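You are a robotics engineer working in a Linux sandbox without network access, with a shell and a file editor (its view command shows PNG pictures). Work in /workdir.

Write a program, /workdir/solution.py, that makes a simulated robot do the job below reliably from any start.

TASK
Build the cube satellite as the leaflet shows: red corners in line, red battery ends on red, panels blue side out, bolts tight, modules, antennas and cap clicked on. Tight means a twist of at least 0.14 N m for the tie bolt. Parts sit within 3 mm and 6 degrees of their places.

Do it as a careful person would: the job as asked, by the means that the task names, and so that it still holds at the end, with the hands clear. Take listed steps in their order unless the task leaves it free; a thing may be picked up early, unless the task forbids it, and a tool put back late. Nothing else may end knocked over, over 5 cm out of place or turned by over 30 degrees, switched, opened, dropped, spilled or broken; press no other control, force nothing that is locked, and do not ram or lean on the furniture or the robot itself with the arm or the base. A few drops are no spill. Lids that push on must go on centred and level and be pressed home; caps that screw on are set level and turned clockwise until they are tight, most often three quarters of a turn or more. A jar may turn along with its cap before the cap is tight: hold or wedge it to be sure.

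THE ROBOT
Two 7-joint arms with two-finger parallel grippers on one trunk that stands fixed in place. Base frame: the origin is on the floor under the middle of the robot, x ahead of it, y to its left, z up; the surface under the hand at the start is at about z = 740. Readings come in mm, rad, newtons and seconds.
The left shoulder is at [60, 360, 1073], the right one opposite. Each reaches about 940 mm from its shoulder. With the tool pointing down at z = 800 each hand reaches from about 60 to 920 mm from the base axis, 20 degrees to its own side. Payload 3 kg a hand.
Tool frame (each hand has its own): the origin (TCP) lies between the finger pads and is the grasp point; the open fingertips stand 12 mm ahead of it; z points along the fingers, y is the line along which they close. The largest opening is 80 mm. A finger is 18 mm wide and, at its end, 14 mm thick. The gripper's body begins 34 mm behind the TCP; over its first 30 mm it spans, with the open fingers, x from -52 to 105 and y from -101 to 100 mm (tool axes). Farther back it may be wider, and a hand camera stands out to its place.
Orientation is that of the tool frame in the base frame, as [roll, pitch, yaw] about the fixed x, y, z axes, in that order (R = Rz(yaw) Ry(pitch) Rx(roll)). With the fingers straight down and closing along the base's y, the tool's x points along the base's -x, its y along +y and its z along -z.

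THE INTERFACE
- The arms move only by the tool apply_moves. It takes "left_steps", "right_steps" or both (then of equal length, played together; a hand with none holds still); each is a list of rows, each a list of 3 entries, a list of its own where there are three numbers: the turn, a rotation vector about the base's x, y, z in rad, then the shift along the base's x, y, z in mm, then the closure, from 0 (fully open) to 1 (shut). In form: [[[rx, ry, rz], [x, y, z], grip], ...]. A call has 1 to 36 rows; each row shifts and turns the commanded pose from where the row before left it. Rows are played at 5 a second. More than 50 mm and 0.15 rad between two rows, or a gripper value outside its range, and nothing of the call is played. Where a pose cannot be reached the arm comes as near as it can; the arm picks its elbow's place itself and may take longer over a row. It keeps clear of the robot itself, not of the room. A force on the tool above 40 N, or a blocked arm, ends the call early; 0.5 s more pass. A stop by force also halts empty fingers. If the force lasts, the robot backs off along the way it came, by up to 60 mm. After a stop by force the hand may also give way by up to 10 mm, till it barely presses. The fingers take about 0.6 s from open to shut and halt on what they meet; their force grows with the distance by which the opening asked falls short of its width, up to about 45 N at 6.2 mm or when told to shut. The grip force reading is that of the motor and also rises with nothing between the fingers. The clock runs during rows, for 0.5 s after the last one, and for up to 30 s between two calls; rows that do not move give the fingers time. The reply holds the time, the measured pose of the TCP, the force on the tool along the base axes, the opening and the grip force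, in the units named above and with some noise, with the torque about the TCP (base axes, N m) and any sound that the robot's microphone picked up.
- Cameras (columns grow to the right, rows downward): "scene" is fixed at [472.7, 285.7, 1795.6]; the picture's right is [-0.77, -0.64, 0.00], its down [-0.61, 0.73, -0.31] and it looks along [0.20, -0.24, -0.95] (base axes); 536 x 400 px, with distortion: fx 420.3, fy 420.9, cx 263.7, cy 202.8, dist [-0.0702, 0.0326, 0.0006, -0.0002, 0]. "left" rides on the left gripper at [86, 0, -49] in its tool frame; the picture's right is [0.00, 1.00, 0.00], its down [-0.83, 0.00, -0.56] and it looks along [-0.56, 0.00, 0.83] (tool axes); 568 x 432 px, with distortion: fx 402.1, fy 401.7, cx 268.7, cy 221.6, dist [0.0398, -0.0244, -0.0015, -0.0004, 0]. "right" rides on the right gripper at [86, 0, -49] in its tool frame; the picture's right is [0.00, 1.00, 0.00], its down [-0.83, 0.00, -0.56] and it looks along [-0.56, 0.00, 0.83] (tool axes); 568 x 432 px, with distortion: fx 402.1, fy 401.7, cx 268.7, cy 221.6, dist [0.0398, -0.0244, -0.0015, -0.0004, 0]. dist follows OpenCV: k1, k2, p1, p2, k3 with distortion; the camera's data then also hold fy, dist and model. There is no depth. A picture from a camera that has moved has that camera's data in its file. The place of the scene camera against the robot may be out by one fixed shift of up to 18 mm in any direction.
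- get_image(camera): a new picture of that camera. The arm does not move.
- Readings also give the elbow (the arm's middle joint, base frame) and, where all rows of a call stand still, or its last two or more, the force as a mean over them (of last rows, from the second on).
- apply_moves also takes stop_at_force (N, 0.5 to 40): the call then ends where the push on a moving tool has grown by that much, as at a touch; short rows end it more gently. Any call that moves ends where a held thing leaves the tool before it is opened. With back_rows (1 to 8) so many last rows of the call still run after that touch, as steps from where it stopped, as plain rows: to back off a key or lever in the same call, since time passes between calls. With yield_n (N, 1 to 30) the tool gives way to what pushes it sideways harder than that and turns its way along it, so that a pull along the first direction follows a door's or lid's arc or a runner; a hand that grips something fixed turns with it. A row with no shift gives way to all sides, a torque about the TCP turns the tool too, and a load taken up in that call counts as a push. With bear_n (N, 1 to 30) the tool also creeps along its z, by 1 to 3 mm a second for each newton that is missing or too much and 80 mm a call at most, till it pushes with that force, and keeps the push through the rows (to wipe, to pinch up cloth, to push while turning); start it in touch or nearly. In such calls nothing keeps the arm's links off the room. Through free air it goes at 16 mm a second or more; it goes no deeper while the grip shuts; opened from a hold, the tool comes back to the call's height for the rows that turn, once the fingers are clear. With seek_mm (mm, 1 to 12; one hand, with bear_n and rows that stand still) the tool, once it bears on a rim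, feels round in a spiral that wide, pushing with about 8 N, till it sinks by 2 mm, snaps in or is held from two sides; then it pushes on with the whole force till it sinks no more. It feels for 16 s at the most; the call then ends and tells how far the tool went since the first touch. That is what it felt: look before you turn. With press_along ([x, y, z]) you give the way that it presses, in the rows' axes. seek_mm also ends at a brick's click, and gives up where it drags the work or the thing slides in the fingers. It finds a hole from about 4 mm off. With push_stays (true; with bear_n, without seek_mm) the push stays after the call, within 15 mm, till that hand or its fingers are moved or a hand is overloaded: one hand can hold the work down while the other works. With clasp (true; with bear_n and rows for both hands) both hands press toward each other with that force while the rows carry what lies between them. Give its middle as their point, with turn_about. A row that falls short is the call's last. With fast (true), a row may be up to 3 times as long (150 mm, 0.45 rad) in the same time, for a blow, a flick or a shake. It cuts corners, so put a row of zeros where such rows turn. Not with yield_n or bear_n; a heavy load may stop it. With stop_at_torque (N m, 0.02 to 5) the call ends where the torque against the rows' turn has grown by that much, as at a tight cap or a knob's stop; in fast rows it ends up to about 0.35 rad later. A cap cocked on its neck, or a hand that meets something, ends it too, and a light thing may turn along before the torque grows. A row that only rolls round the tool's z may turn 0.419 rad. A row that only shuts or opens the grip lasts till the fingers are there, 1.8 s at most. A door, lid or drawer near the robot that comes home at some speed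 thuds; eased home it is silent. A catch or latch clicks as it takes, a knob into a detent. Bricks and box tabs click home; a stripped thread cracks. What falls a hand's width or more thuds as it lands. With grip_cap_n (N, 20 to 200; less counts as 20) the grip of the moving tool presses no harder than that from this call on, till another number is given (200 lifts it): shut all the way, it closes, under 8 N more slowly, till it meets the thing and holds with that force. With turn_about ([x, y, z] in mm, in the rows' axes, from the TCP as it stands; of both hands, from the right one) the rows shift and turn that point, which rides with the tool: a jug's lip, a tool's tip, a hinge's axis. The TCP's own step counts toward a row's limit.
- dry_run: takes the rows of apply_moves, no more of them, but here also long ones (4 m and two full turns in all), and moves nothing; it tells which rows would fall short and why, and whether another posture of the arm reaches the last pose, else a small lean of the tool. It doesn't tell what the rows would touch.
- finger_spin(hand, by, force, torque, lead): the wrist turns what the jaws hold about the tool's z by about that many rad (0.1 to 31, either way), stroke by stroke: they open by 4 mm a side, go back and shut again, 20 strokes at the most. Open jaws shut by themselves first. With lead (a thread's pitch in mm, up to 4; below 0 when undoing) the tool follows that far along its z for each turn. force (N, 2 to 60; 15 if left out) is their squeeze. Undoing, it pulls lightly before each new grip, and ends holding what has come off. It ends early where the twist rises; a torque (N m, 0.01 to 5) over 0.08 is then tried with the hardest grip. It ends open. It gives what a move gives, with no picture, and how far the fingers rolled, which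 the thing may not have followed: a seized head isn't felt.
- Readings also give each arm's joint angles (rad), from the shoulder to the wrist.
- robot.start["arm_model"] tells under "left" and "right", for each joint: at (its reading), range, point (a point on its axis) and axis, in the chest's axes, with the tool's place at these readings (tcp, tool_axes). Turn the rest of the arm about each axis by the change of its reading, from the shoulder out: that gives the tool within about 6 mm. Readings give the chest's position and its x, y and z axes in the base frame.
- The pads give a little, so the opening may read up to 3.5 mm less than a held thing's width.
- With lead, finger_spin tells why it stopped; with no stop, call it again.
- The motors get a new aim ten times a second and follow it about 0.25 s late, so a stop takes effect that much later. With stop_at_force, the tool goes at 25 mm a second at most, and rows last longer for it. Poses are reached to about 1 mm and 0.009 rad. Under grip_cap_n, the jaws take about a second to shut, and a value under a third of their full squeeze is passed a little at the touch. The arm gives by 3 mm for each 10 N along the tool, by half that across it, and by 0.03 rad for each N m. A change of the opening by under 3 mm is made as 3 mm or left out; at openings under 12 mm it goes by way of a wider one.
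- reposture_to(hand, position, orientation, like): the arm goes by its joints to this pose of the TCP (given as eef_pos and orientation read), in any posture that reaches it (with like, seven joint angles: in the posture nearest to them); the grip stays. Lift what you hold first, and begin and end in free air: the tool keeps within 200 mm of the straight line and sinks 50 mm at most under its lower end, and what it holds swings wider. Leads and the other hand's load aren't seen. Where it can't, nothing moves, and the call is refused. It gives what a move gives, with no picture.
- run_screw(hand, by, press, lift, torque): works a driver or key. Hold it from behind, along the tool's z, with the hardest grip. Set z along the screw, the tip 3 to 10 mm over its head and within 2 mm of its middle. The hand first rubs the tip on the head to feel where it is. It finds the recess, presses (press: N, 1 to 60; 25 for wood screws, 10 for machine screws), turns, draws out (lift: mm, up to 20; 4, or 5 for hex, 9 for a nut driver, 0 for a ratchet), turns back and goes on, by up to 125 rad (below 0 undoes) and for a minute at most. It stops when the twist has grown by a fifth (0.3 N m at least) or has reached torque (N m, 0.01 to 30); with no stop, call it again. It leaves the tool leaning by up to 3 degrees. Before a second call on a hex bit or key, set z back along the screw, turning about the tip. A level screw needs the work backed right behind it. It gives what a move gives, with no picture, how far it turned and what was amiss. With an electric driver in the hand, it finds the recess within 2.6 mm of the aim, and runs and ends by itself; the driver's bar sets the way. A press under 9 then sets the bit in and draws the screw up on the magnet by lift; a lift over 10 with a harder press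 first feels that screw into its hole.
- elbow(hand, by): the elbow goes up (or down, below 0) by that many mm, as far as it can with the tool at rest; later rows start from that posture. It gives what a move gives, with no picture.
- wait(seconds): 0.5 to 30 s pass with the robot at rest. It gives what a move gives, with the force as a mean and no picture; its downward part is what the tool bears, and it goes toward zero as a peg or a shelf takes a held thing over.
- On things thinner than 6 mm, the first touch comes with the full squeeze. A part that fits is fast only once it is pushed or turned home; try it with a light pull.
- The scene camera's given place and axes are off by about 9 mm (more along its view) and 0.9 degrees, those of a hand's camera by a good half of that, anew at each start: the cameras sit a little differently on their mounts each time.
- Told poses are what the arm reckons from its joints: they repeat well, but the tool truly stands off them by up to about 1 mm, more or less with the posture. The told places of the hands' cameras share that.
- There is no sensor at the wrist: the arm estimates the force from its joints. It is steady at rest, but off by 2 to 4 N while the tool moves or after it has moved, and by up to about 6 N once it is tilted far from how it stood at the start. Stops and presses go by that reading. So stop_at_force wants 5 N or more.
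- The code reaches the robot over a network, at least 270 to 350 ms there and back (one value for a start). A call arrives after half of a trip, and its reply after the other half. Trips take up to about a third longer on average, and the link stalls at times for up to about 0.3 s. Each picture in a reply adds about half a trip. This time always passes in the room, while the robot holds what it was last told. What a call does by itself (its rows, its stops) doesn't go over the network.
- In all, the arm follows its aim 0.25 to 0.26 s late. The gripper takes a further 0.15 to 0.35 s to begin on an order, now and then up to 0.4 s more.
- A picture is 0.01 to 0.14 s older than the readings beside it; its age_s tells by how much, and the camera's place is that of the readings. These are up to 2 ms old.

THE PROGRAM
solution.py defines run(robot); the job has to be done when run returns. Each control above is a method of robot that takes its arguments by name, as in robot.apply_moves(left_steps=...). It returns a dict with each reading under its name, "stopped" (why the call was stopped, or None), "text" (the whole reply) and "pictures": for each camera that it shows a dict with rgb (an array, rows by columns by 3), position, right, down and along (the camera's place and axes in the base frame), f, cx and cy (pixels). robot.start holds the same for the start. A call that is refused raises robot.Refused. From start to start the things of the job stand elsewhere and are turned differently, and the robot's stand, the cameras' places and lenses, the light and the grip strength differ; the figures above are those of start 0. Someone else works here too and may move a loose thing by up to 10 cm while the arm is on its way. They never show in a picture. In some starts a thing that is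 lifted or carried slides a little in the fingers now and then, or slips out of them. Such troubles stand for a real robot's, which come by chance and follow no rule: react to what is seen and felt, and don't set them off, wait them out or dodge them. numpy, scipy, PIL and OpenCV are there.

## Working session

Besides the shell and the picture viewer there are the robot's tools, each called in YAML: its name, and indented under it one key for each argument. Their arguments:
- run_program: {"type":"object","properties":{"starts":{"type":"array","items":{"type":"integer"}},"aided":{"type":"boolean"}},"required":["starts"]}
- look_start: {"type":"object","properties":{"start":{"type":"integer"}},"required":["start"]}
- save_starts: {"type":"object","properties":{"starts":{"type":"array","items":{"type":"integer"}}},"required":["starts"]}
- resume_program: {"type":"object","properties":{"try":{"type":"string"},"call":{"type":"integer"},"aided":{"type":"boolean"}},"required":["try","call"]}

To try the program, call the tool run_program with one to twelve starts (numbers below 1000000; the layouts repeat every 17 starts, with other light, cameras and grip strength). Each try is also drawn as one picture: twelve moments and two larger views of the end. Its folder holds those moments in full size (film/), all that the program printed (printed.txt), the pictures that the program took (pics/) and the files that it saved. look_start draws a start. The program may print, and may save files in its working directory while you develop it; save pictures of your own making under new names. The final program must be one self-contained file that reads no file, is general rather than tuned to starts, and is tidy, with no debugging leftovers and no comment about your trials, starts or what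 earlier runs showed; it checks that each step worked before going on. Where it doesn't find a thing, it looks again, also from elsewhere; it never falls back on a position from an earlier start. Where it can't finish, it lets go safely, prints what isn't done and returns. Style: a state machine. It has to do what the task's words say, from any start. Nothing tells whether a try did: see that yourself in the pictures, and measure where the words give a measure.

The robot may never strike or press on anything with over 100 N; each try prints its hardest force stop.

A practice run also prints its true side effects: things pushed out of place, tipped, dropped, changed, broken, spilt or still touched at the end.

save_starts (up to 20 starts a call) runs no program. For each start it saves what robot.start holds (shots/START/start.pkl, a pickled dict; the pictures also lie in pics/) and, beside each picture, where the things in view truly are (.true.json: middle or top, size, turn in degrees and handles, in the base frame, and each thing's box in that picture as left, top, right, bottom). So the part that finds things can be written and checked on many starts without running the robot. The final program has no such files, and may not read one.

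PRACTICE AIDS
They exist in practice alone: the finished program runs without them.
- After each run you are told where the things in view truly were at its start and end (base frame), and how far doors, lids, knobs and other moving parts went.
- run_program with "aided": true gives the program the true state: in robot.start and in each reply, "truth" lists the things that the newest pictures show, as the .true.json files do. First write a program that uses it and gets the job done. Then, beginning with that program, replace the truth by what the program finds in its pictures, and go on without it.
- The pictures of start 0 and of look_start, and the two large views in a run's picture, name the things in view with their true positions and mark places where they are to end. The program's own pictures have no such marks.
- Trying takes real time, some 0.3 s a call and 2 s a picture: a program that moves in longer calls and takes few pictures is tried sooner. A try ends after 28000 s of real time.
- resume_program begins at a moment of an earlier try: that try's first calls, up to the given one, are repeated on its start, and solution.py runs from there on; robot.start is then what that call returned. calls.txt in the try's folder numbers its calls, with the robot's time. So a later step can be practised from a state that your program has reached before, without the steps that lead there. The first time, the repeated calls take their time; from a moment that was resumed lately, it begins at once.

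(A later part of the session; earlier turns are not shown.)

```bash
cd /workdir; cat src/h_job.py
```

```text
# ------------------------------------------------------- the state machine

MOST_TRIES = 16
TOUCH, NUDGE, PRESS = 6, 8, 27
TIGHT, TIGHT_ENOUGH = 0.2, 0.16
# Distance, side and lean of the views for calibration, and the point of the jig that each aims at.
JIG_VIEWS = [(240, 80, 10, (0, 0, 0)), (290, 40, -12, (0, -60, 0)), (180, 15, 4, (-10, 0, 0)),
             (250, 0, 20, (0, 50, 0)), (290, -40, -12, (-40, 0, 0)), (240, -80, 10, (0, 0, 0)),
             (190, -30, -12, (-20, -20, 0)), (220, 55, -12, (0, 0, 0))]
# A spiral of shifts along and across the camera's view that are tried while a part does not go in.
FEELERS = [(0.33 * k ** 0.65 * np.cos(2.4 * k), 0.17 * k ** 0.65 * np.sin(2.4 * k)) for k in [0, *range(32)]]


class Job:
    """Each state is a method that returns the next state."""

    def __init__(self, robot):
        self.world = World()
        self.hands = Hands(robot, self.world)
        self.todo = list(self.world.places)
        self.part = self.move = self.origin = self.held = self.gripped = self.mishap = None
        self.tries = self.tries_at_pick = self.presses = self.drags = self.feeler = 0
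        self.barred, self.error = Counter(), np.zeros(3)

    @property
    def arm(self):
        return self.hands.arm

    @property
    def grip_key(self):
        return self.move.arm.side, self.move.grip.hand.tobytes()

    @property
    def height(self):
        """How high the held part is above its seat."""
        return self.arm.pose[2, 3] - self.hand_at(0)[2, 3]

    @property
    def loose_bolts(self):
        return [part for part in self.world.parts if part.name == 'bolt' and part.place and not part.fast]

    @property
    def open_places(self):
        """The places that are left in the leaflet's first open step."""
        return [place for place in self.todo if place.kind is self.todo[0].kind]

    def planner(self, part, **options):
        return Planner(self.world, self.hands.arms, part, self.barred, **options)

    def run(self):
        state = self.find_jig
        while state:
            state = self.step(state)

    def step(self, state):
        try:
            return state()
        except Mishap as mishap:
            self.mishap = mishap
            self.tries += 1
            return self.recover if self.tries < MOST_TRIES else self.give_up

    # Finding the things

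    def jig_in(self, picture):
        """The jig's pose where much of it shows, near where it was seen before; else None."""
        jig = self.world.jig
        for fit in search([picture], jig.shape, [at(z=22)], [], UNCALIBRATED, TABLE + np.array([-9, 0, 9])):
            if is_sure(fit, jig.shape) and fit.count > 180 and (jig.pose is None or apart(fit.pose, jig.pose)[0] < 40):
                return fit.pose
        return None

    def find_jig(self):
        for picture in itertools.chain(map(Arm.look, self.hands.arms), self.hands.sweep()):
            where = self.jig_in(picture)
            if where is not None:
                self.world.jig.seen_at(at(*where[:2, 3], TABLE + 22, yaw_of(where)))
                return self.calibrate
        raise Mishap('the jig is not in sight')

    def jig_views(self, arm):
        """Pictures of the jig from many sides, each with the jig's pose before the camera."""
        jig, views = self.world.jig, []
        for distance, side, lean, offset in JIG_VIEWS:
            picture = self.hands.view(arm, placed(jig.pose, offset), distance, side + 5 * self.tries, lean)
            where = self.jig_in(picture) if picture else None
            if where is not None:
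                views.append((picture, inv(picture.camera) @ refine([picture], jig.shape, where, [], LOOSE).pose))
            if len(views) == 6:
                break
        return views

    def calibrate(self):
        """Finds how each camera sits on its hand, from views of the jig and of the finger pads."""
        jig, pads = self.world.jig, self.world.pads
        for arm in self.hands.arms:
            views = self.jig_views(arm)
            if len(views) < 3:
                jig.pose = None
                raise Mishap('the jig shows in too few views')
            sightings = [(jig.shape, seen, picture.hand) for picture, seen in views]
            mount, where = calibrate(sightings, jig.pose)
            # Only the fingers stand still from picture to picture.
            still = dict(views[0][0].raw, rgb=np.median([picture.raw['rgb'] for picture, _ in views], axis=0))
            fits = [track([Picture(still, pose(), mount, arm.gain)], pads, pose(), [], freedom) for freedom in PADS]
            fit = max(fits, key=lambda fit: merit(fit) - 0.03 * norm(fit.pose[:3, 3]))
            if fit.edges > 0.6:
                mount, where = calibrate(sightings + [(pads, inv(mount) @ fit.pose, None)], jig.pose)
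            if np.median([apart(picture.hand @ mount @ seen, where)[0] for picture, seen in views]) > 2.5:
                raise Mishap('the views of the jig do not agree')
            if arm is self.hands.arms[0]:
                jig.seen_at(at(*where[:2, 3], TABLE + 22, yaw_of(where)))
            arm.mount = mount
            arm.correct_by(jig.pose[:3, 3] - where[:3, 3])
        self.world.calibrated = True
        return self.survey

    def whole_in(self, picture, shape, rest):
        """The pose of a shape that stands on the table in full view, or None."""
        for fit in search([picture], shape, [rest], self.world.scene()):
            inside = picture.sample(picture.valid, picture.project(placed(fit.pose, shape.skin))[0]).mean()
            if is_sure(fit, shape) and inside > 0.9 and self.world.is_vacant(shape, fit.pose):
                return fit.pose
        return None

    def survey(self):
        world = self.world
        missing = [thing for thing in world.holders + world.parts if thing.pose is None and not world.holder_of(thing)]
        for picture in self.hands.sweep():
            for thing in missing:
                if thing in world.holders:
                    self.find_holder(thing, picture)
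                else:
                    where = self.whole_in(picture, thing.shape, thing.kind.rests[0])
                    if where is not None:
                        thing.seen_at(where)
            missing = [thing for thing in missing if thing.pose is None]
            if not missing:
                break
        if any(holder.pose is None for holder in world.holders):
            raise Mishap('not in sight: ' + ', '.join(thing.name for thing in missing))
        return self.take_stock

    def find_holder(self, holder, picture):
        """Finds a full holder anew, and which way round each part stands in it."""
        parts = [part for part in self.world.parts if part.kind is holder.holds]
        for thing in [holder] + parts:
            thing.pose = None
        where = self.whole_in(picture, holder.full, holder.rest)
        if where is None:
            return False
        holder.seen_at(where @ inv(holder.rest))
        for part, slot in zip(parts, holder.slots):
            part.seen_at(slot[0].pose)
        for part, slot in zip(parts, holder.slots):
            fits = [refine([picture], part.shape, place.pose, self.world.scene(part), LEANING) for place in slot]
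            if merit(fits[1]) > merit(fits[0]) + 0.25:
                part.seen_at(slot[1].pose)
        return True

    def take_stock(self):
        """Looks straight at each holder, since at a picture's edge one slot may pass for the next."""
        for holder in self.world.holders:
            pictures = self.hands.views_of(placed(holder.pose @ holder.rest, holder.full.centre), 290)
            if not any(self.find_holder(holder, picture) for picture in pictures):
                raise Mishap(f'the {holder.name} is not where it seemed')
        self.world.mark_area()
        self.tries = 0
        return self.choose

    def likely_spots(self, part):
        """Yields where a lost part was last, then wherever something like it shows."""
        if part.last_seen is not None:
            yield part.last_seen
        for picture in self.hands.sweep():
            fits = search([picture], part.shape, part.kind.rests, self.world.scene(), LOOSE)
            for fit in fits[:2]:
                if merit(fit) > 0.85 * part.shape.sure and self.world.is_vacant(part.shape, fit.pose):
                    yield placed(fit.pose, part.shape.centre)

    def found_near(self, spot):
        """The pose of the lost part, or None. It may also have dropped into one of its places."""
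        part, pictures = self.part, list(self.hands.views_of(spot, 240))
        for place in self.open_places:
            if place.kind is part.kind and norm((placed(place.pose, part.shape.centre) - spot)[:2]) < 25:
                fit = self.world.fit_at(pictures, part, place, place.pose)
                if is_sure(fit, part.shape) and fit.edges > 0.7:
                    return fit.pose
        return self.world.find_in(pictures, part.kind)

    def locate(self):
        self.part.pose = None
        for spot in self.likely_spots(self.part):
            where = self.found_near(spot)
            if where is not None:
                self.part.seen_at(where)
                return self.choose
        self.tries += 3
        raise Mishap(f'the {self.part.name} is not in sight')

    # Taking a part to its place

    def choose(self):
        """Decides what to do next for the first open step of the leaflet."""
        if not self.todo:
            return self.finish
        if self.tries >= MOST_TRIES:
            return self.give_up
        if self.loose_bolts and self.todo[0].kind.name != 'bolt':
            return self.tighten
        kind = self.todo[0].kind
        parts = [part for part in self.world.parts if part.kind is kind and not part.place]
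        for self.part in self.world.parts:
            if self.part.pose is None and (self.part.kind is kind or self.part.last_seen is not None):
                return self.locate
        for self.part in parts:
            for place in self.open_places:
                height = place.height_of(self.part)
                if height is not None:
                    self.move = NO_MOVE._replace(place=place)
                    if kind.name == 'panel':
                        return self.seat
                    if self.is_home(height):
                        return self.accept
                    if self.presses < 3:
                        return self.press
        holder = self.world.holder_of(parts[0])
        strays = [part for part in parts if holder and holder.seat_of(part) is None]
        places = self.open_places if strays else self.todo[:1]
        plans = [(self.planner(part).plan(part.pose, places), part) for part in strays or parts]
        self.move, self.part = min(plans, key=lambda plan: plan[0].cost)
        return self.approach if self.move.arm else self.make_room

    def ways_out(self):
        """Yields parts with moves that help where no grip serves: the part itself, or one that is in the way."""
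        part, places, planner = self.part, self.open_places, self.planner(self.part)
        others = [other for other in self.world.parts if other is not part and other.pose is not None and not other.place]
        yield from ((part, move) for move in planner.moves_aside() if planner.plan(move.place.pose, places).arm)
        for other in others:
            if (norm(other.last_seen - part.last_seen) < 90 + other.shape.radius and not self.world.holder_of(other)
                    and self.planner(part, ignored=other).plan(part.pose, places).arm):
                yield from ((other, move) for move in self.planner(other).moves_aside())
        moves = self.planner(part, rough=True).moves_aside()
        yield from ((part, move) for move in moves if planner.plan(move.place.pose, places).arm)
        if part.name == 'panel' and abs(part.pose[2, 0]) > 0.7:
            yield part, planner.turning_over()
        for some, other in itertools.product((places[:1], places[1:]), others):
            if some and other.kind is part.kind:
                yield other, self.planner(other).plan(other.pose, some)

    def make_room(self):
        for part, move in self.ways_out():
            if move.arm:
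                self.part, self.move = part, move
                return self.approach
        return self.drag

    def drag(self):
        """Draws a part that no grip gets at into the open, with the shut fingers resting on it."""
        options = list(itertools.islice(self.planner(self.part).drags(), 1 + 3 * self.drags))
        self.tries += 1
        if not options:
            self.part.pose = None
            self.tries += 2
            raise Mishap(f'no grip takes the {self.part.name} to its place')
        arm, hand, shift = options[-1]  # Each time farther, or another way.
        self.drags += 1
        self.hands.travel(arm, shifted(hand, UP * 20), 0)
        self.part.pose, self.part.last_seen = None, self.part.last_seen + shift
        if arm.move(shifted(hand, -UP * 10), step=2.5, force=TOUCH):
            arm.wipe(shift, NUDGE)
        arm.rise(HOVER, step=10)
        return self.locate

    def is_home(self, height):
        place = self.move.place
        if place.kind.clicks:
            return height < 2.5 and self.part.fast or height < 1.2 and self.presses >= 2
        return height < place.leeway

    def approach(self):
        """Looks at the part from just above it."""
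        part, move = self.part, self.move
        put = move.place.above(move.place.release) @ move.spin @ inv(part.pose) @ move.hand
        self.hands.take_turn(move.arm)
        if self.grip_key not in self.barred and not move.arm.reaches(move.hand, put):
            self.barred[self.grip_key] += 1
            return self.choose
        self.hands.travel(move.arm, shifted(move.hand, UP * HOVER), move.grip.opening)
        where = part.kind.unspun(self.close_look(move.arm.look()), part.pose)
        hand = where @ inv(part.pose) @ move.hand
        miss, angle = apart(hand, move.hand)
        part.seen_at(where)
        if miss > 8 or angle > 8 or move.arm.slack(hand) < 2:
            self.tries += 0.5
            return self.choose
        self.move = move._replace(hand=hand)
        return self.pick

    def close_look(self, picture):
        """The part's pose by a picture from nearby. One in a holder is measured against its seat."""
        part, holder, scene = self.part, self.world.holder_of(self.part), self.world.scene(self.part)
        seat = holder.seat_of(part) if holder else None
        if seat is not None:
            error = self.world.anchor(picture, holder)
            fit = track([picture], part.shape, seat, scene, holder.play, pose(seat[:3, 3], holder.pose[:3, :3]))
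            return shifted(fit.pose if confirms(fit, part.shape, seat, 7) else seat, error)
        fit = track([picture], part.shape, part.pose, scene, CLOSE_UP)
        if not confirms(fit, part.shape, part.pose):
            part.pose = None
            raise Mishap(f'the {part.name} is not where it was')
        return fit.pose

    def pick(self):
        arm, part, hand, grip = self.arm, self.part, self.move.hand, self.move.grip
        back = unit(UP - hand[2, 1] * hand[:3, 1])  # Upward, but square to the line on which the jaws close.
        arm.move(shifted(hand, back * (HOVER - 8)), step=10)
        touched = arm.move(shifted(hand, back * 3 * grip.thin), step=5, force=TOUCH + 1)
        if grip.thin and not touched:
            arm.move(shifted(hand, back * -5), step=1, force=TOUCH)
        if arm.pose[2, 3] > hand[2, 3] + 3:
            if self.tries:
                self.barred[self.grip_key] += 1
                part.pose = None
            raise Mishap(f'the fingers met something above the {part.name}')
        if touched and not grip.thin:
            arm.rise(1.5)
        arm.jaws(0)
        if grip.rough and arm.gap > 2:
            grip = grip._replace(width=arm.gap + 1)
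        if arm.stopped or abs(arm.gap + 1 - grip.width) > 3.5:
            arm.jaws(grip.opening)
            part.pose = None
            raise Mishap(f'the fingers missed the {part.name}')
        # The jaws centre the part between them.
        self.held = self.gripped = shifted(inv(hand) @ part.pose, placed(inv(arm.pose), hand[:3, 3]) * (1, 0, 1))
        self.move, self.origin = self.move._replace(grip=grip), Place(part.kind, None, part.pose, 0)
        part.pose, part.fast = None, False
        self.presses, self.feeler, self.error, self.tries_at_pick = 0, 0, np.zeros(3), self.tries
        arm.rise(self.world.ground().hand_lift(arm.aim, 0, 0, 0).clip(0) + 8, step=8)
        return self.bring if part.shape.radius < 60 and self.move.place in self.todo else self.carry

    def bring(self):
        """Takes a small part out to the open strip before the jig, and low along it, where a fall does no harm."""
        arm, shape, load = self.arm, self.part.shape, (self.part.shape, self.held)
        strip = self.world.jig.pose[0, 3] - (108 if self.part.name == 'bolt' else 140)  # A bolt topples far.
        for hand, step in ((arm.aim, 40), (self.hand_at(0), 20)):
            where = hand @ self.held
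            hand = shifted(hand, (strip - placed(where, shape.centre)[0], 0, TABLE + 24 - shape.lowest(where)))
            hand = shifted(hand, UP * max(self.world.ground().headroom(hand, 0, load), 0))
            if np.isfinite(arm.strain(hand)):
                self.hands.travel(arm, hand, 0, load, step)
        return self.carry

    def hand_at(self, height):
        """The hand's pose that has the held part that high above its seat."""
        return shifted(self.move.place.above(height), self.error) @ self.move.spin @ inv(self.held)

    def carry(self):
        self.hands.travel(self.arm, self.hand_at(self.move.place.mouth + 17), 0, (self.part.shape, self.held))
        if self.arm.gap < self.move.grip.width - 6:
            raise Slip(f'the {self.part.name} is no longer between the fingers')
        return self.lower if self.move.grip.rough else self.align

    def align(self):
        """Measures the part in the fingers before two backgrounds, and its host beside it."""
        arm, shape, place = self.arm, self.part.shape, self.move.place
        earlier = arm.look()
        arm.move(self.hand_at(place.mouth + 9), step=8)
        picture = arm.look()
        earlier.taken_from(picture.hand)
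        expected = picture.hand @ self.gripped
        where = self.part.kind.unspun(in_fingers([picture, earlier], shape, expected, []), expected)
        self.held = inv(picture.hand) @ where
        if place.host:
            self.error = self.world.anchor(picture, place.host, (shape, where))
        miss, angle = apart(self.hand_at(place.mouth + 9), arm.pose)
        if miss < 5 and angle < 3:
            return self.lower
        planner = self.planner(self.part)
        move = planner.with_part_held(arm, self.held, self.move.grip.width, [place])
        self.tries += 0.5
        if move is NO_MOVE or self.tries > self.tries_at_pick + 4:
            return self.set_aside
        self.move = self.move._replace(spin=move.spin)
        return self.carry

    def lower(self):
        """Brings the part down into its place, and tells by the height whether it went in."""
        arm, place = self.arm, self.move.place
        across = unit(np.cross(UP, arm.pose[:3, 3] - placed(arm.pose, arm.mount[:3, 3])))
        along, aside = FEELERS[self.feeler]
        along *= 2.2 if self.move.grip.width < 3 else 1  # A plate held by its faces may have swung unseen.
        shift = along * np.cross(across, UP) + aside * across
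        above, end = shifted(self.hand_at(place.mouth + 2.5), shift), place.release or -2.5
        arm.clicked = False
        arm.move(shifted(arm.aim, UP * (above[2, 3] - arm.aim[2, 3])), above, step=5)
        touched = arm.move(shifted(self.hand_at(max(place.mouth - 7, end)), shift), step=1.5, force=TOUCH)
        if not touched and end < place.mouth - 7:
            arm.move(shifted(self.hand_at(end), shift), step=2 if end < 0 else 4, force=TOUCH + 1)
        entered = not place.mouth or self.height < place.inside
        pushed = entered and place in self.todo and place.kind.clicks
        if pushed:
            arm.move(shifted(self.hand_at(-10), shift), step=1.5, force=PRESS)
            entered = arm.clicked or self.height < place.inside - 1
        if entered:
            return self.release
        self.feeler += 1
        if self.feeler % 7 != 2 and self.feeler < len(FEELERS) and not pushed:
            return self.lower
        arm.rise(self.hand_at(place.mouth + 17)[2, 3] - arm.aim[2, 3], step=6)
        if self.feeler < len(FEELERS):
            return self.align
        self.tries += 2
        self.mishap = Mishap(f'the {self.part.name} does not go in')
        return self.set_aside

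    def release(self):
        arm, grip, place, ground = self.arm, self.move.grip, self.move.place, self.world.ground()
        openings = [gap for gap in (max(grip.width + 7, 14), grip.width + 4.5, grip.width + 3)
                    if ground.lift(fingers(round(gap, 1)), arm.pose, 1) < 0]
        arm.jaws(min(openings[0], grip.opening) if openings else grip.width + 2)
        self.part.last_seen = placed(arm.pose @ self.held, self.part.shape.centre)
        self.held = None
        arm.move(shifted(arm.aim, UP * 15), step=5)
        arm.rise(HOVER - 15)
        self.part.fast = arm.clicked
        self.tries += 0.5
        if not place.host:
            return self.locate
        if place.host in self.world.holders or place.kind.name == 'panel':
            self.part.seen_at(place.pose @ self.move.spin)
            return self.choose
        return self.check

    def check(self):
        """Looks where the part has come to rest; from more sides unless it seems to be on its seat."""
        part, place = self.part, self.move.place
        seat = place.pose @ self.move.spin if part.pose is None else part.kind.unspun(place.pose, part.pose)
        pictures = []
        for picture in itertools.chain([self.arm.look()], self.hands.views_of(placed(seat, part.shape.centre), 190)):
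            if place.host:
                self.world.anchor(picture, place.host, (part.shape, seat))
            pictures.append(picture)
            fit = self.world.fit_at(pictures, part, place, seat)
            shift, angle = part.kind.apart(fit.pose, seat)
            if confirms(fit, part.shape, seat) and norm(shift[:2]) < 2 and angle < 4 and shift[2] < place.leeway:
                break
        if not confirms(fit, part.shape, seat):
            return self.locate
        part.seen_at(fit.pose)
        return self.choose

    def press(self):
        """Pushes a part that has entered its place home with the shut fingers."""
        part, place = self.part, self.move.place
        highest = part.shape.skin[:, 2].max() if abs(part.pose[2, 2]) > 0.7 else part.shape.skin[:, 0].max()
        top = pose(part.pose[:3, 3] + highest * (part.pose[:3, 2] if abs(part.pose[2, 2]) > 0.7 else UP))
        arm, hand = self.planner(part).working_pose(top @ PUSHES, 0)
        self.hands.travel(arm, shifted(hand, UP * 20), 0)
        arm.move(shifted(hand, UP * 5), step=6)
        arm.clicked = False
        force = PRESS + 5 * self.presses if part.kind.clicks else NUDGE
        self.presses += 1
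        arm.move(shifted(hand, -UP * (place.height_of(part) + 0.65 * force)), step=2, force=force)
        arm.move(shifted(hand, UP * HOVER), step=15)
        part.fast |= arm.clicked
        arm.jaws(50)
        return self.check

    def seat(self):
        """Follows a panel down its grooves with the shut fingers, and feels where its top comes to rest."""
        part, place = self.part, self.move.place
        below_top = part.shape.skin[:, 2].max() - 5
        hands = np.concatenate([pose(placed(place.pose, (-5, y, below_top))) @ PUSHES for y in (0, -12, 12)])
        crosswise = abs(hands[:, :3, 1] @ place.pose[:3, 0]) > 0.6
        arm, hand = self.planner(part).working_pose(hands[crosswise], 0)
        self.hands.travel(arm, shifted(hand, UP * (place.release + 20)), 0)
        touched = arm.move(hand, step=3, force=NUDGE + 3 * self.presses)
        height = arm.pose[2, 3] - hand[2, 3] - 5
        arm.rise(HOVER, step=15)
        arm.jaws(50)
        self.presses += 1
        if abs(height) < 3:
            return self.accept
        if touched and height > 0 and self.presses < 4:
            return self.seat
        part.pose = None
        raise Mishap('a panel is not down in its grooves')

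    def accept(self):
        part, place = self.part, self.move.place
        part.seen_at(place.pose)
        part.place, part.fast = place, False
        self.todo.remove(place)
        self.tries = self.presses = self.drags = 0
        self.barred.clear()
        return self.choose

    def tighten(self):
        """Turns a bolt down its thread until its twist rises. The hand leans no more than its reach demands."""
        bolt = self.part = self.loose_bolts[0]
        hands = pose(bolt.pose[:3, 3]) @ TURNING
        arm, hand = self.planner(bolt).working_pose(hands, 30, 180 - tilt_of(hands))
        self.hands.travel(arm, shifted(hand, UP * HOVER), 30)
        hand = shifted(hand, self.world.anchor(arm.look(), bolt.place.host))
        arm.move(shifted(hand, UP * 18), step=15)
        for _ in range(4):
            head = hand[:3, 3] - UP * min(bolt.screwed_in, THREAD - 1.5)
            if arm.pose[2, 3] > head[2] + 1.5:
                arm.move(pose(head, arm.aim[:3, :3]), step=4, force=TOUCH + 1)
            if arm.pose[2, 3] > head[2] + 3:
                raise Mishap('the fingers met something above the bolt')
            angle, twist = arm.spin(25, TIGHT, PITCH)
            bolt.screwed_in += angle / 2 / np.pi * PITCH
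            bolt.fast = twist >= (TIGHT_ENOUGH if self.tries else TIGHT) and bolt.screwed_in > 0.85 * THREAD
            if bolt.fast:
                break
        arm.jaws(32)
        arm.rise(HOVER)
        if not bolt.fast:
            raise Mishap('a bolt does not come tight')
        self.tries = 0
        return self.choose

    # When something goes wrong, and the end

    def set_aside(self):
        """Puts the held part back into its holder or on the table, to take it anew."""
        planner = self.planner(self.part)
        stops = planner.holder_stops() or [stop for rest in self.part.kind.rests for stop in planner.table_stops(rest)]
        for some in (stops, [] if self.world.holder_of(self.part) else [self.origin]):
            move = planner.with_part_held(self.arm, self.held, self.move.grip.width,
                                          [stop for stop in some if stop is not self.move.place])
            if move.place:
                break
        self.tries += 1
        if move is NO_MOVE or self.tries > MOST_TRIES + 2:
            return self.let_go
        self.move, self.feeler = self.move._replace(place=move.place, spin=move.spin), 0
        self.tries_at_pick = self.tries
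        return self.carry

    def recover(self):
        """Gets the hand clear after a mishap and takes the job up again."""
        arm = self.arm
        if not self.world.surveyed:
            arm.rise(20)
            if self.world.jig.pose is None:
                return self.find_jig
            return self.survey if self.world.calibrated else self.calibrate
        if self.move.grip and self.part.pose is not None and self.move.arm is arm:
            self.barred[self.grip_key] += 1
        if self.held is not None and not isinstance(self.mishap, Slip):
            arm.rise(15, step=5)
            return self.carry if self.tries < self.tries_at_pick + 4 else self.set_aside
        if self.held is not None:
            self.part.last_seen = np.append(placed(arm.pose @ self.held, self.part.shape.centre)[:2], TABLE + 20)
            self.held = None
        elif arm.opening == 0 and self.move.grip:
            arm.jaws(self.move.grip.opening)
        arm.rise(max(self.world.ground().hand_lift(arm.aim, arm.opening, 10, 10), 25), step=10)
        return self.choose

    def let_go(self):
        """Lets go of the held part at a free spot, in touch with the table, or else with what is below."""
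        arm, shape = self.arm, self.part.shape
        for spot in self.world.free_spots(self.part):
            hand = shifted(arm.aim, np.append(spot, TABLE + 100) - placed(arm.aim @ self.held, shape.centre))
            if np.isfinite(arm.strain(hand)):
                with contextlib.suppress(Mishap):
                    self.hands.travel(arm, hand, 0, (shape, self.held))
                    break
        with contextlib.suppress(Mishap):
            arm.move(shifted(arm.aim, UP * (TABLE - 3 - shape.lowest(arm.aim @ self.held))), step=5, force=TOUCH)
        self.part.last_seen, self.held = placed(arm.pose @ self.held, shape.centre), None
        arm.jaws(min(self.move.grip.width + 12, OPEN))
        arm.rise(HOVER, step=10)
        return self.choose

    def give_up(self):
        print(f'Stopped: {self.mishap}')
        with contextlib.suppress(Mishap):
            if self.held is not None and not isinstance(self.mishap, Slip):
                self.let_go()
            else:
                self.arm.rise(HOVER, step=10)
        return self.finish

    def finish(self):
        for arm in self.hands.arms:
            try:
                self.hands.park(arm)
            except Mishap as mishap:
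                print(f'The {arm.side} arm did not get back: {mishap}')
        left = [place.kind.name for place in self.todo] + ['tightening a bolt'] * len(self.loose_bolts)
        print('Not done: ' + ', '.join(left) if left else 'The satellite is built.')


def run(robot):
    Job(robot).run()
```

```bash
cd /workdir; cat src/f_world.py src/g_hands.py
```

```text
# ------------------------------------------------------- world and planning

HOVER = 45.0
DRAG_LENGTHS = (30, 50, 75, 105, 140, 180, 220, 260)
# hand is the tool's pose at the pick, spin the part's turn at its place.
Move = namedtuple('Move', 'cost arm grip hand spin place')
NO_MOVE = Move(np.inf, None, None, None, None, None)


def least_costly(moves):
    return min(moves, key=lambda move: move.cost)


class Ground:
    """The highest points of the things, for keeping the hand above them."""

    def __init__(self, scene, floor=TABLE):
        points = np.vstack([np.zeros((0, 3))] + [placed(where, shape.skin) for shape, where in scene])
        points = points[np.argsort(-points[:, 2])]
        self.points = points[np.unique(np.round(points[:, :2]) @ (1, 1e4), return_index=True)[1]]
        self.floor = floor

    def lift(self, body, where, margin):
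        """How far a body has to rise to be above everything."""
        bottom, middle = body.lowest(where) - margin, placed(where, body.centre)
        near = self.points[self.points[:, 2] > bottom]
        near = near[norm(near[:, :2] - middle[:2], axis=1) < body.radius + 2 * margin]
        hits = body.first_hit(placed(inv(where), near), where[2, :3], margin)
        return max(self.floor - bottom, -hits.min(initial=np.inf))

    def hand_lift(self, hand, opening, finger_margin, palm_margin):
        return max(self.lift(fingers(round(opening, 1)), hand, finger_margin), self.lift(PALM, hand, palm_margin))

    def crowding(self, hand, opening):
        """The cost of coming down to a pose of the hand; endless where it would touch."""
        if self.hand_lift(hand, opening, 0.2, 5) > 0:
            return np.inf
        return (1.5 * (self.lift(PALM, hand, 8) > 0)
                + 1.5 * (self.lift(fingers(round(opening, 1)), shifted(hand, -1.5 * UP), 0.2) > 0)
                + 0.5 * (self.lift(fingers(round(opening + 6, 1)), hand, 0.2) > 0))

    def headroom(self, hand, opening, load):
        """How far the hand has to rise to pass; load is a shape with its pose in the hand, or None."""
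        return max(self.hand_lift(hand, opening, 12, 15), self.lift(load[0], hand @ load[1], 12) if load else -np.inf)

    def route(self, arm, goal, load):
        """Poses that lead to a goal just high enough."""
        way = [arm.aim] + arm.between(arm.aim, goal, 30)
        heights = np.array([hand[2, 3] for hand in way])
        lifts = [self.headroom(hand, arm.opening, load) for hand in way]
        clear = np.maximum(heights, maximum_filter1d(heights + lifts, 3))
        clear = np.minimum(np.maximum.accumulate(clear), np.maximum.accumulate(clear[::-1])[::-1])
        way = [shifted(hand, UP * lift) for hand, lift in zip(way, clear - heights)]
        return way + [way[-1], goal] if clear[-1] > heights[-1] + 1 else way


class World:
    """All things and what is known of their poses."""

    def __init__(self):
        shapes = Catalogue()
        kind = kinds(shapes)
        self.jig, self.pads = Thing('jig', shapes.jig), shapes.pads
        self.holders = [
            Holder('cradle', shapes.cradle, kind['cell'], CELL_SLOTS, 5, 0, ('teal', 950),
                   (0.3, 2, 0.03, 0.002, 0.002, 0.01)),
            Holder('bolt block', shapes.bolt_block, kind['bolt'], BOLT_SLOTS, 40, 10, ('dark', 400), LEANING),
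            Holder('antenna stand', shapes.antenna_stand, kind['antenna'], ANTENNA_SLOTS, 9, 0, ('yellow', 250),
                   (0.3, 0.3, 0.1, 0.03, 0.03, 0.001)),
            Holder('panel rack', shapes.panel_rack, kind['panel'], PANEL_SLOTS, 12, 0, ('dark', 4000),
                   (0.08, 2, 0.08, 0.005, 0.05, 0.005))]
        counts = {holder.holds.name: len(holder.slots) for holder in self.holders}
        self.parts = [Thing(name, kind[name].shape, kind[name]) for name in kind for _ in range(counts.get(name, 1))]
        self.things = [self.jig] + self.holders + self.parts
        self.places = leaflet(self.jig, {part.name: part for part in self.parts})
        self.calibrated, self.area = False, None

    @property
    def surveyed(self):
        return self.area is not None

    def holder_of(self, part):
        return next((holder for holder in self.holders if holder.holds is part.kind), None)

    def scene(self, *without):
        return [(thing.shape, thing.pose) for thing in self.things if thing.pose is not None and thing not in without]

    def anchor(self, picture, host, *loose):
        """Corrects where a picture was taken by how a holder, or the jig with its storeys, shows in it.

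        loose are things in the way, as shapes with rough poses. Gives the arm's error at that pose.
        """
        things = [host] if host in self.holders else [self.jig] + [
            part for part in self.parts if part.place and part.name.endswith(('deck', 'plate'))]
        shape, where = stacked(*(thing.shape for thing in things)), things[0].pose
        picture.hiders += [(*thing, 1.5) for thing in loose]
        fit = track([picture], shape, where, self.scene(*things), FIXED)
        error = (fit.pose[:3, 3] - where[:3, 3]) * confirms(fit, shape, where)
        picture.taken_from(shifted(picture.hand, -error))
        return error

    def ground(self, *without):
        """Until all things are found, the hand stays above the tallest there could be."""
        return Ground(self.scene(*without), TABLE if self.surveyed else TABLE + 125)

    def is_vacant(self, shape, where, *without):
        """Whether a shape at this pose would be clear of the insides of the known things, and not far behind them."""
        if self.surveyed and placed(where, shape.centre)[0] > self.area[1, 0] + 50:
            return False
        points, inside = placed(where, 0.9 * shape.skin[::5] + 0.1 * shape.centre), 0
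        for other, other_where in self.scene(*without):
            local = placed(inv(other_where), points)
            if norm(local.mean(0) - other.centre) < other.radius + shape.radius:
                twin = other is shape and norm(local.mean(0) - shape.skin.mean(0)) < 12
                inside += twin + (other.colour_at(local) != '').mean()
        return inside < 0.2

    def find_in(self, pictures, kind):
        """The pose of a stray part, or None. It may lie on the table, lean on something or lie on top of it."""
        shape, scene = kind.shape, self.scene()
        for rests, options in ((kind.rests, {}), (kind.leanings, {'freedom': LOOSE}), (kind.rests, {'split': True}),
                               (kind.rests, {'freedom': LOOSE, 'levels': TABLE + np.arange(4, 125, 11)})):
            fits = search(pictures, shape, rests, scene, **options)
            for fit in [fit for fit in fits if self.is_vacant(shape, fit.pose)][:3]:
                freer = track(pictures, shape, fit.pose, scene, LOOSE)
                fit = right_way_up(pictures, shape, freer if merit(freer) > merit(fit) + 0.08 else fit, scene)
                shown = fit.count / len(shape.edge)
                sure = is_sure(fit, shape) and shown > 0.3 or fit.edges > 0.75 and merit(fit) > 1 and shown > 0.8
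                if sure and self.is_vacant(shape, fit.pose):
                    return fit.pose
        return None

    def fit_at(self, pictures, part, place, seat):
        """The best fit of a part that stands on a seat, or on its way in."""
        scene = self.scene(part)
        rough = max((refine(pictures, part.shape, shifted(seat, UP * height), scene, FIXED, reaches=(4, 2))
                     for height in np.arange(0, place.mouth + 3, 2.5)), key=merit)
        fit = track(pictures, part.shape, rough.pose, scene, SETTLED)
        return fit if merit(fit) > merit(rough) + 0.05 else rough

    def leaflet_risk(self, hands):
        """The cost of hand poses that reach to where the leaflet may lean, behind the jig."""
        corners = (hands @ np.transpose([(112, 0, -42, 1), (0, 101, -34, 1), (0, -101, -34, 1)]))
        beyond = corners[..., 0, :] - self.jig.pose[0, 3] - 135 - 0.55 * (corners[..., 2, :] - TABLE)
        return np.clip(beyond.max(-1) / 20, 0, 1)

    def mark_area(self):
        """Notes two corners between which there is table: it bears the things, and stands about midway before us."""
        points = np.vstack([Ground(self.scene()).points[:, :2] * (1, side) for side in (1, -0.85)])
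        self.area = np.array([points.min(0), points.max(0)])

    def is_on_table(self, shape, spot):
        return min(*(spot[:2] - self.area[0]), *(self.area[1] - spot[:2])) > 0.4 * shape.radius

    def free_spots(self, part):
        """A few spots on the table with room for a part and a hand, some for each arm."""
        grid = itertools.product(*map(np.arange, *self.area, (20, 20)))
        grid = np.array([spot for spot in grid if self.is_on_table(part.shape, spot)])
        points = self.ground(part).points[::4]
        needed = np.maximum(part.shape.radius, 75 * (points[:, 2] > TABLE + 36))
        room = np.array([(norm(points[:, :2] - spot, axis=1) - needed).min() for spot in grid])
        score = np.minimum(room, 70) - 0.12 * norm(grid - self.jig.pose[:2, 3], axis=1) - 0.1 * grid[:, 0]
        spots, to_the_left = [], []
        for index in np.argsort(-score):
            side = grid[index, 1] > self.jig.pose[1, 3] + 100
            if room[index] > 5 and to_the_left.count(side) < 2 and all(norm(grid[index] - spot) > 90 for spot in spots):
                spots.append(grid[index])
                to_the_left.append(side)
        return spots


class Planner:
    """Chooses arm and grip for a part, and a stop on the way where no grip serves for both ends."""

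    def __init__(self, world, arms, part, barred, ignored=None, rough=False):
        self.world, self.arms, self.part, self.barred = world, arms, part, barred
        self.kind = Kind(part.name, part.shape, rough_grips(part.shape, part.pose)) if rough else part.kind
        self.all_hands = self.kind.spins @ np.reshape([grip.hand for grip in self.kind.grips], (-1, 1, 4, 4))
        self.ground, self.spots, self.crowdings = world.ground(part, ignored), world.free_spots(part), {}

    def strain(self, arm, hands, rise):
        return arm.strain(hands, rise) + self.world.leaflet_risk(hands)

    def cheapest(self, hands, strains, opening):
        """The least cost among some poses of the hand, and the index of that pose."""
        best = np.inf, None
        for index in np.argsort(strains):
            if strains[index] >= best[0]:
                break
            key = hands[index].tobytes(), opening
            if key not in self.crowdings:
                self.crowdings[key] = self.ground.crowding(hands[index], opening)
            if strains[index] + self.crowdings[key] < best[0]:
                best = strains[index] + self.crowdings[key], index
        return best

    def direct(self, start, place):
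        """The best move from a pose of the part to a place."""
        picks, puts = start @ self.all_hands, place.above(place.release) @ self.all_hands
        options = []
        for arm in self.arms:
            here, there = self.strain(arm, picks, HOVER), self.strain(arm, puts, place.mouth - place.release + 15)
            for k, grip in enumerate(self.kind.grips):
                extra = grip.cost + 0.3 * arm.parked + 3 * self.barred[arm.side, grip.hand.tobytes()]
                options.append((extra + here[k].min() + there[k].min(), extra, arm, k, here[k], there[k]))
        best = NO_MOVE
        for least, extra, arm, k, here, there in sorted(options, key=lambda option: option[0]):
            if least >= best.cost:
                break
            grip = self.kind.grips[k]
            pick_cost, i = self.cheapest(picks[k], here, grip.opening)
            put_cost, j = self.cheapest(puts[k], there + pick_cost, grip.width + 1.5)
            if extra + put_cost < best.cost:
                spin = self.kind.spins[j] @ inv(self.kind.spins[i])
                best = Move(extra + put_cost, arm, grip, picks[k, i], spin, place)
        return best

    def holder_stops(self):
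        """The slots of the part's holder that no other part stands in or lies over."""
        holder, others = self.world.holder_of(self.part), Ground(self.world.scene(self.part, *self.world.holders))
        return [place for slot in (holder.slots if holder else ()) for place in slot
                if others.lift(self.part.shape, place.pose, 1) < 0]

    def table_stops(self, rest, tips=()):
        """Places on the table in a way of lying. A part set down tipped, but well short of its balance, falls flat."""
        def middle(pitch, roll):
            return placed(self.kind.lying(at(pitch=pitch, roll=roll) @ rest), self.kind.shape.centre)[2]

        rest = shifted(rest, -placed(rest, self.kind.shape.centre))
        tipped = [at()] + [at(pitch=pitch, roll=roll) for tip in tips for pitch, roll in ((tip, 0), (0, tip))
                           if middle(1.4 * pitch, 1.4 * roll) > middle(1.3 * pitch, 1.3 * roll)]
        return [Place(self.kind, None, self.kind.lying(at(*spot, 0, yaw) @ tip @ rest, TABLE), 0)
                for spot in self.spots for yaw in range(0, 360, 45) for tip in tipped]

    def by_way_of(self, start, stops, places):
        best = NO_MOVE
        for stop in stops:
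            first = self.direct(start, stop)
            if first.cost + 2 < best.cost:
                total = first.cost + 2 + min(self.direct(stop.pose, place).cost for place in places)
                best = least_costly([best, first._replace(cost=total)])
        return best

    def righting(self, start):
        """A move that lays a fallen part down nearer to its usual way up."""
        def askew(where):
            return np.degrees(np.arccos(np.clip(where[2, :3] @ self.kind.rests[0][2, :3], -1, 1)))

        rests = [rest for rest in self.kind.rests if askew(rest) < askew(start) - 30]
        stops = self.holder_stops() or [
            stop for rest in rests for stop in self.table_stops(rest, (-12, 12, -24, 24))]
        moves = [self.direct(start, stop) for stop in stops if askew(start) > 20]
        return min(moves, key=lambda move: move.cost + (askew(move.place.pose) / 20 if move.place else 0),
                   default=NO_MOVE)

    def moves_aside(self):
        """The moves that take the part to a free spot and leave it the same way up, the best first."""
        moves = [self.direct(self.part.pose, stop) for stop in self.table_stops(self.part.kind.flat(self.part.pose))]
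        return sorted((move for move in moves if move.arm), key=lambda move: move.cost)

    def turning_over(self):
        """The move that stands a lying panel on the table so that it falls on the side that is up now."""
        stops = self.table_stops(at(pitch=8 * np.sign(self.part.pose[2, 0])))
        return least_costly([NO_MOVE] + [self.direct(self.part.pose, stop) for stop in stops])

    def can_pick(self, where):
        options = [*zip(self.kind.grips, where @ self.all_hands),
                   *((grip, where @ grip.hand[None]) for grip in rough_grips(self.part.shape, where))]
        return any(np.isfinite(self.cheapest(hands, self.strain(arm, hands, HOVER), grip.opening)[0])
                   for arm in self.arms for grip, hands in options)

    def fingers_on_part(self):
        """Arms with poses in which their shut fingers rest on the part, the easiest first."""
        shape, start = self.part.shape, self.part.pose
        alone, middle = Ground([(shape, start)]), placed(start, shape.centre)
        spots = [middle] + [0.6 * point + 0.4 * middle for point in placed(start, shape.skin[::len(shape.skin) // 6])]
        hands = [tool(*spot, yaw, lean) @ at(z=-12) for spot in spots for yaw in ANY_TURN for lean in (0, -15, 15, -30, 30)]
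        hands = np.array([shifted(hand, UP * alone.lift(fingers(0), hand, 0)) for hand in hands])
        options = [(strain + hand[2, 3] / 10, arm, hand) for arm in self.arms
                   for strain, hand in zip(self.strain(arm, hands, HOVER), hands) if np.isfinite(strain)]
        return [(arm, hand) for _, arm, hand in sorted(options, key=lambda option: option[0])
                if self.ground.hand_lift(hand, 0, 0.2, 6) < 0]

    def drags(self):
        """Yields arm, hand and a shift that drag the part to where a grip gets at it, or at least to more room."""
        shape, flat, touches = self.part.shape, self.kind.flat(self.part.pose), self.fingers_on_part()
        climb, tall = self.ground.lift(shape, flat, 0) + 1, self.ground.points[self.ground.points[:, 2] > TABLE + 36]

        def is_free(end):
            return self.ground.lift(shape, end, 4) < 4.1 and self.can_pick(end)

        def has_more_room(end):
            before, after = (norm((tall - placed(where, shape.centre))[:, :2], axis=1).min() for where in (flat, end))
            return after > before + 35

        for helps, length, yaw in itertools.product((is_free, has_more_room), DRAG_LENGTHS, ANY_TURN):
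            way = np.linspace(0, length * at(yaw=yaw)[:3, 0], length // 12)[1:]
            end = shifted(flat, way[-1])
            if (self.world.is_on_table(shape, placed(end, shape.centre)) and helps(end)
                    and all(self.ground.lift(shape, shifted(flat, by), 0) < climb for by in way)):
                for arm, hand in touches:
                    if np.isfinite(arm.strain(shifted(hand, way[-1]))) and all(
                            self.ground.hand_lift(shifted(hand, by), 0, 0.2, 8) < 0 for by in way):
                        yield arm, hand, way[-1]
                        break

    def plan(self, start, places):
        """The next move that brings the part from a pose nearer to one of the places."""
        move = least_costly(self.direct(start, place) for place in places)
        if move.arm is None:
            move = self.by_way_of(start, self.holder_stops() or self.table_stops(self.kind.rests[0]), places)
        return move if move.arm else self.righting(start)

    def with_part_held(self, arm, held, width, places):
        """The best place and turn for a part as it sits in the fingers."""
        best = NO_MOVE
        for place in places:
            hands = place.above(place.release) @ self.kind.spins @ inv(held)
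            cost, k = self.cheapest(hands, self.strain(arm, hands, place.mouth - place.release + 15), width + 1.5)
            if cost < best.cost:
                best = NO_MOVE._replace(cost=cost, spin=self.kind.spins[k], place=place)
        return best

    def working_pose(self, hands, opening, costs=0):
        """The arm and the pose among these that suit best for working on the part."""
        options = [(*self.cheapest(hands, costs + self.strain(arm, hands, 25) + 0.7 * arm.parked, opening), arm)
                   for arm in self.arms]
        cost, index, arm = min(options, key=lambda option: option[0])
        if index is None:
            raise Mishap(f'no hand gets at the {self.part.name}')
        return arm, hands[index]


# ------------------------------------------------------ moving and looking

class Hands:
    """Both arms. One works at a time, while the other waits at its side."""

    def __init__(self, robot, world):
        self.world = world
        self.arms = [Arm(robot, 'left'), Arm(robot, 'right')]

    def park(self, arm):
        if not arm.parked:
            arm.move(*self.world.ground().route(arm, arm.home, None))
            arm.parked = True

    def take_turn(self, arm):
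        for other in self.arms:
            if other is not arm:
                self.park(other)
        self.arm = arm

    def travel(self, arm, goal, opening, load=None, step=40):
        self.take_turn(arm)
        arm.parked, arm.opening = False, opening
        ground = self.world.ground()
        if arm.is_wound_up() and not load:
            arm.move(*ground.route(arm, tool(*(arm.shoulder + (540, 0, -20))), None))
            arm.unwind()
        arm.move(*ground.route(arm, goal, load), step=step)

    def view(self, arm, target, distance, side, lean):
        """A picture of a point from about the wished view, or None where the arm cannot get there."""
        ground, (x, y, _) = self.world.ground(), target - arm.shoulder
        for farther, flatter in sorted(itertools.product(range(5), range(6)), key=sum):
            hand = tool(yaw=np.degrees(np.arctan2(y, x)) + side, lean=lean - 8 * flatter)
            hand = shifted(hand, target - placed(hand @ arm.mount, (0, 0, distance + 25 * farther)))
            if arm.slack(hand) > 12 and arm.strain(hand) < 4 and ground.hand_lift(hand, OPEN, 20, 20) < 0:
                self.travel(arm, hand, OPEN)
                return arm.look()
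        return None

    def views_of(self, target, distance, sides=(0, 65, -65)):
        """Yields pictures of a point from several sides."""
        arm = min(self.arms, key=lambda arm: norm(target - arm.shoulder) + 100 * arm.parked)
        for side in sides:
            picture = self.view(arm, target, distance, side, 12)
            if picture:
                yield picture

    def sweep(self):
        """Yields pictures of the whole table, each round from another side."""
        near = ((650, 130), (650, 370), (840, 370), (840, 130))
        wide = ((620, 20), (620, 260), (620, 500), (820, 520), (900, 280), (820, 20))
        for side, spots in ((0, near), (50, wide), (-50, wide)):
            for arm in sorted(self.arms, key=lambda arm: arm.parked):
                for x, y in spots:
                    picture = self.view(arm, np.array([x, arm.sign * y, TABLE]), 310, -side * arm.sign, 10)
                    if picture:
                        yield picture
```

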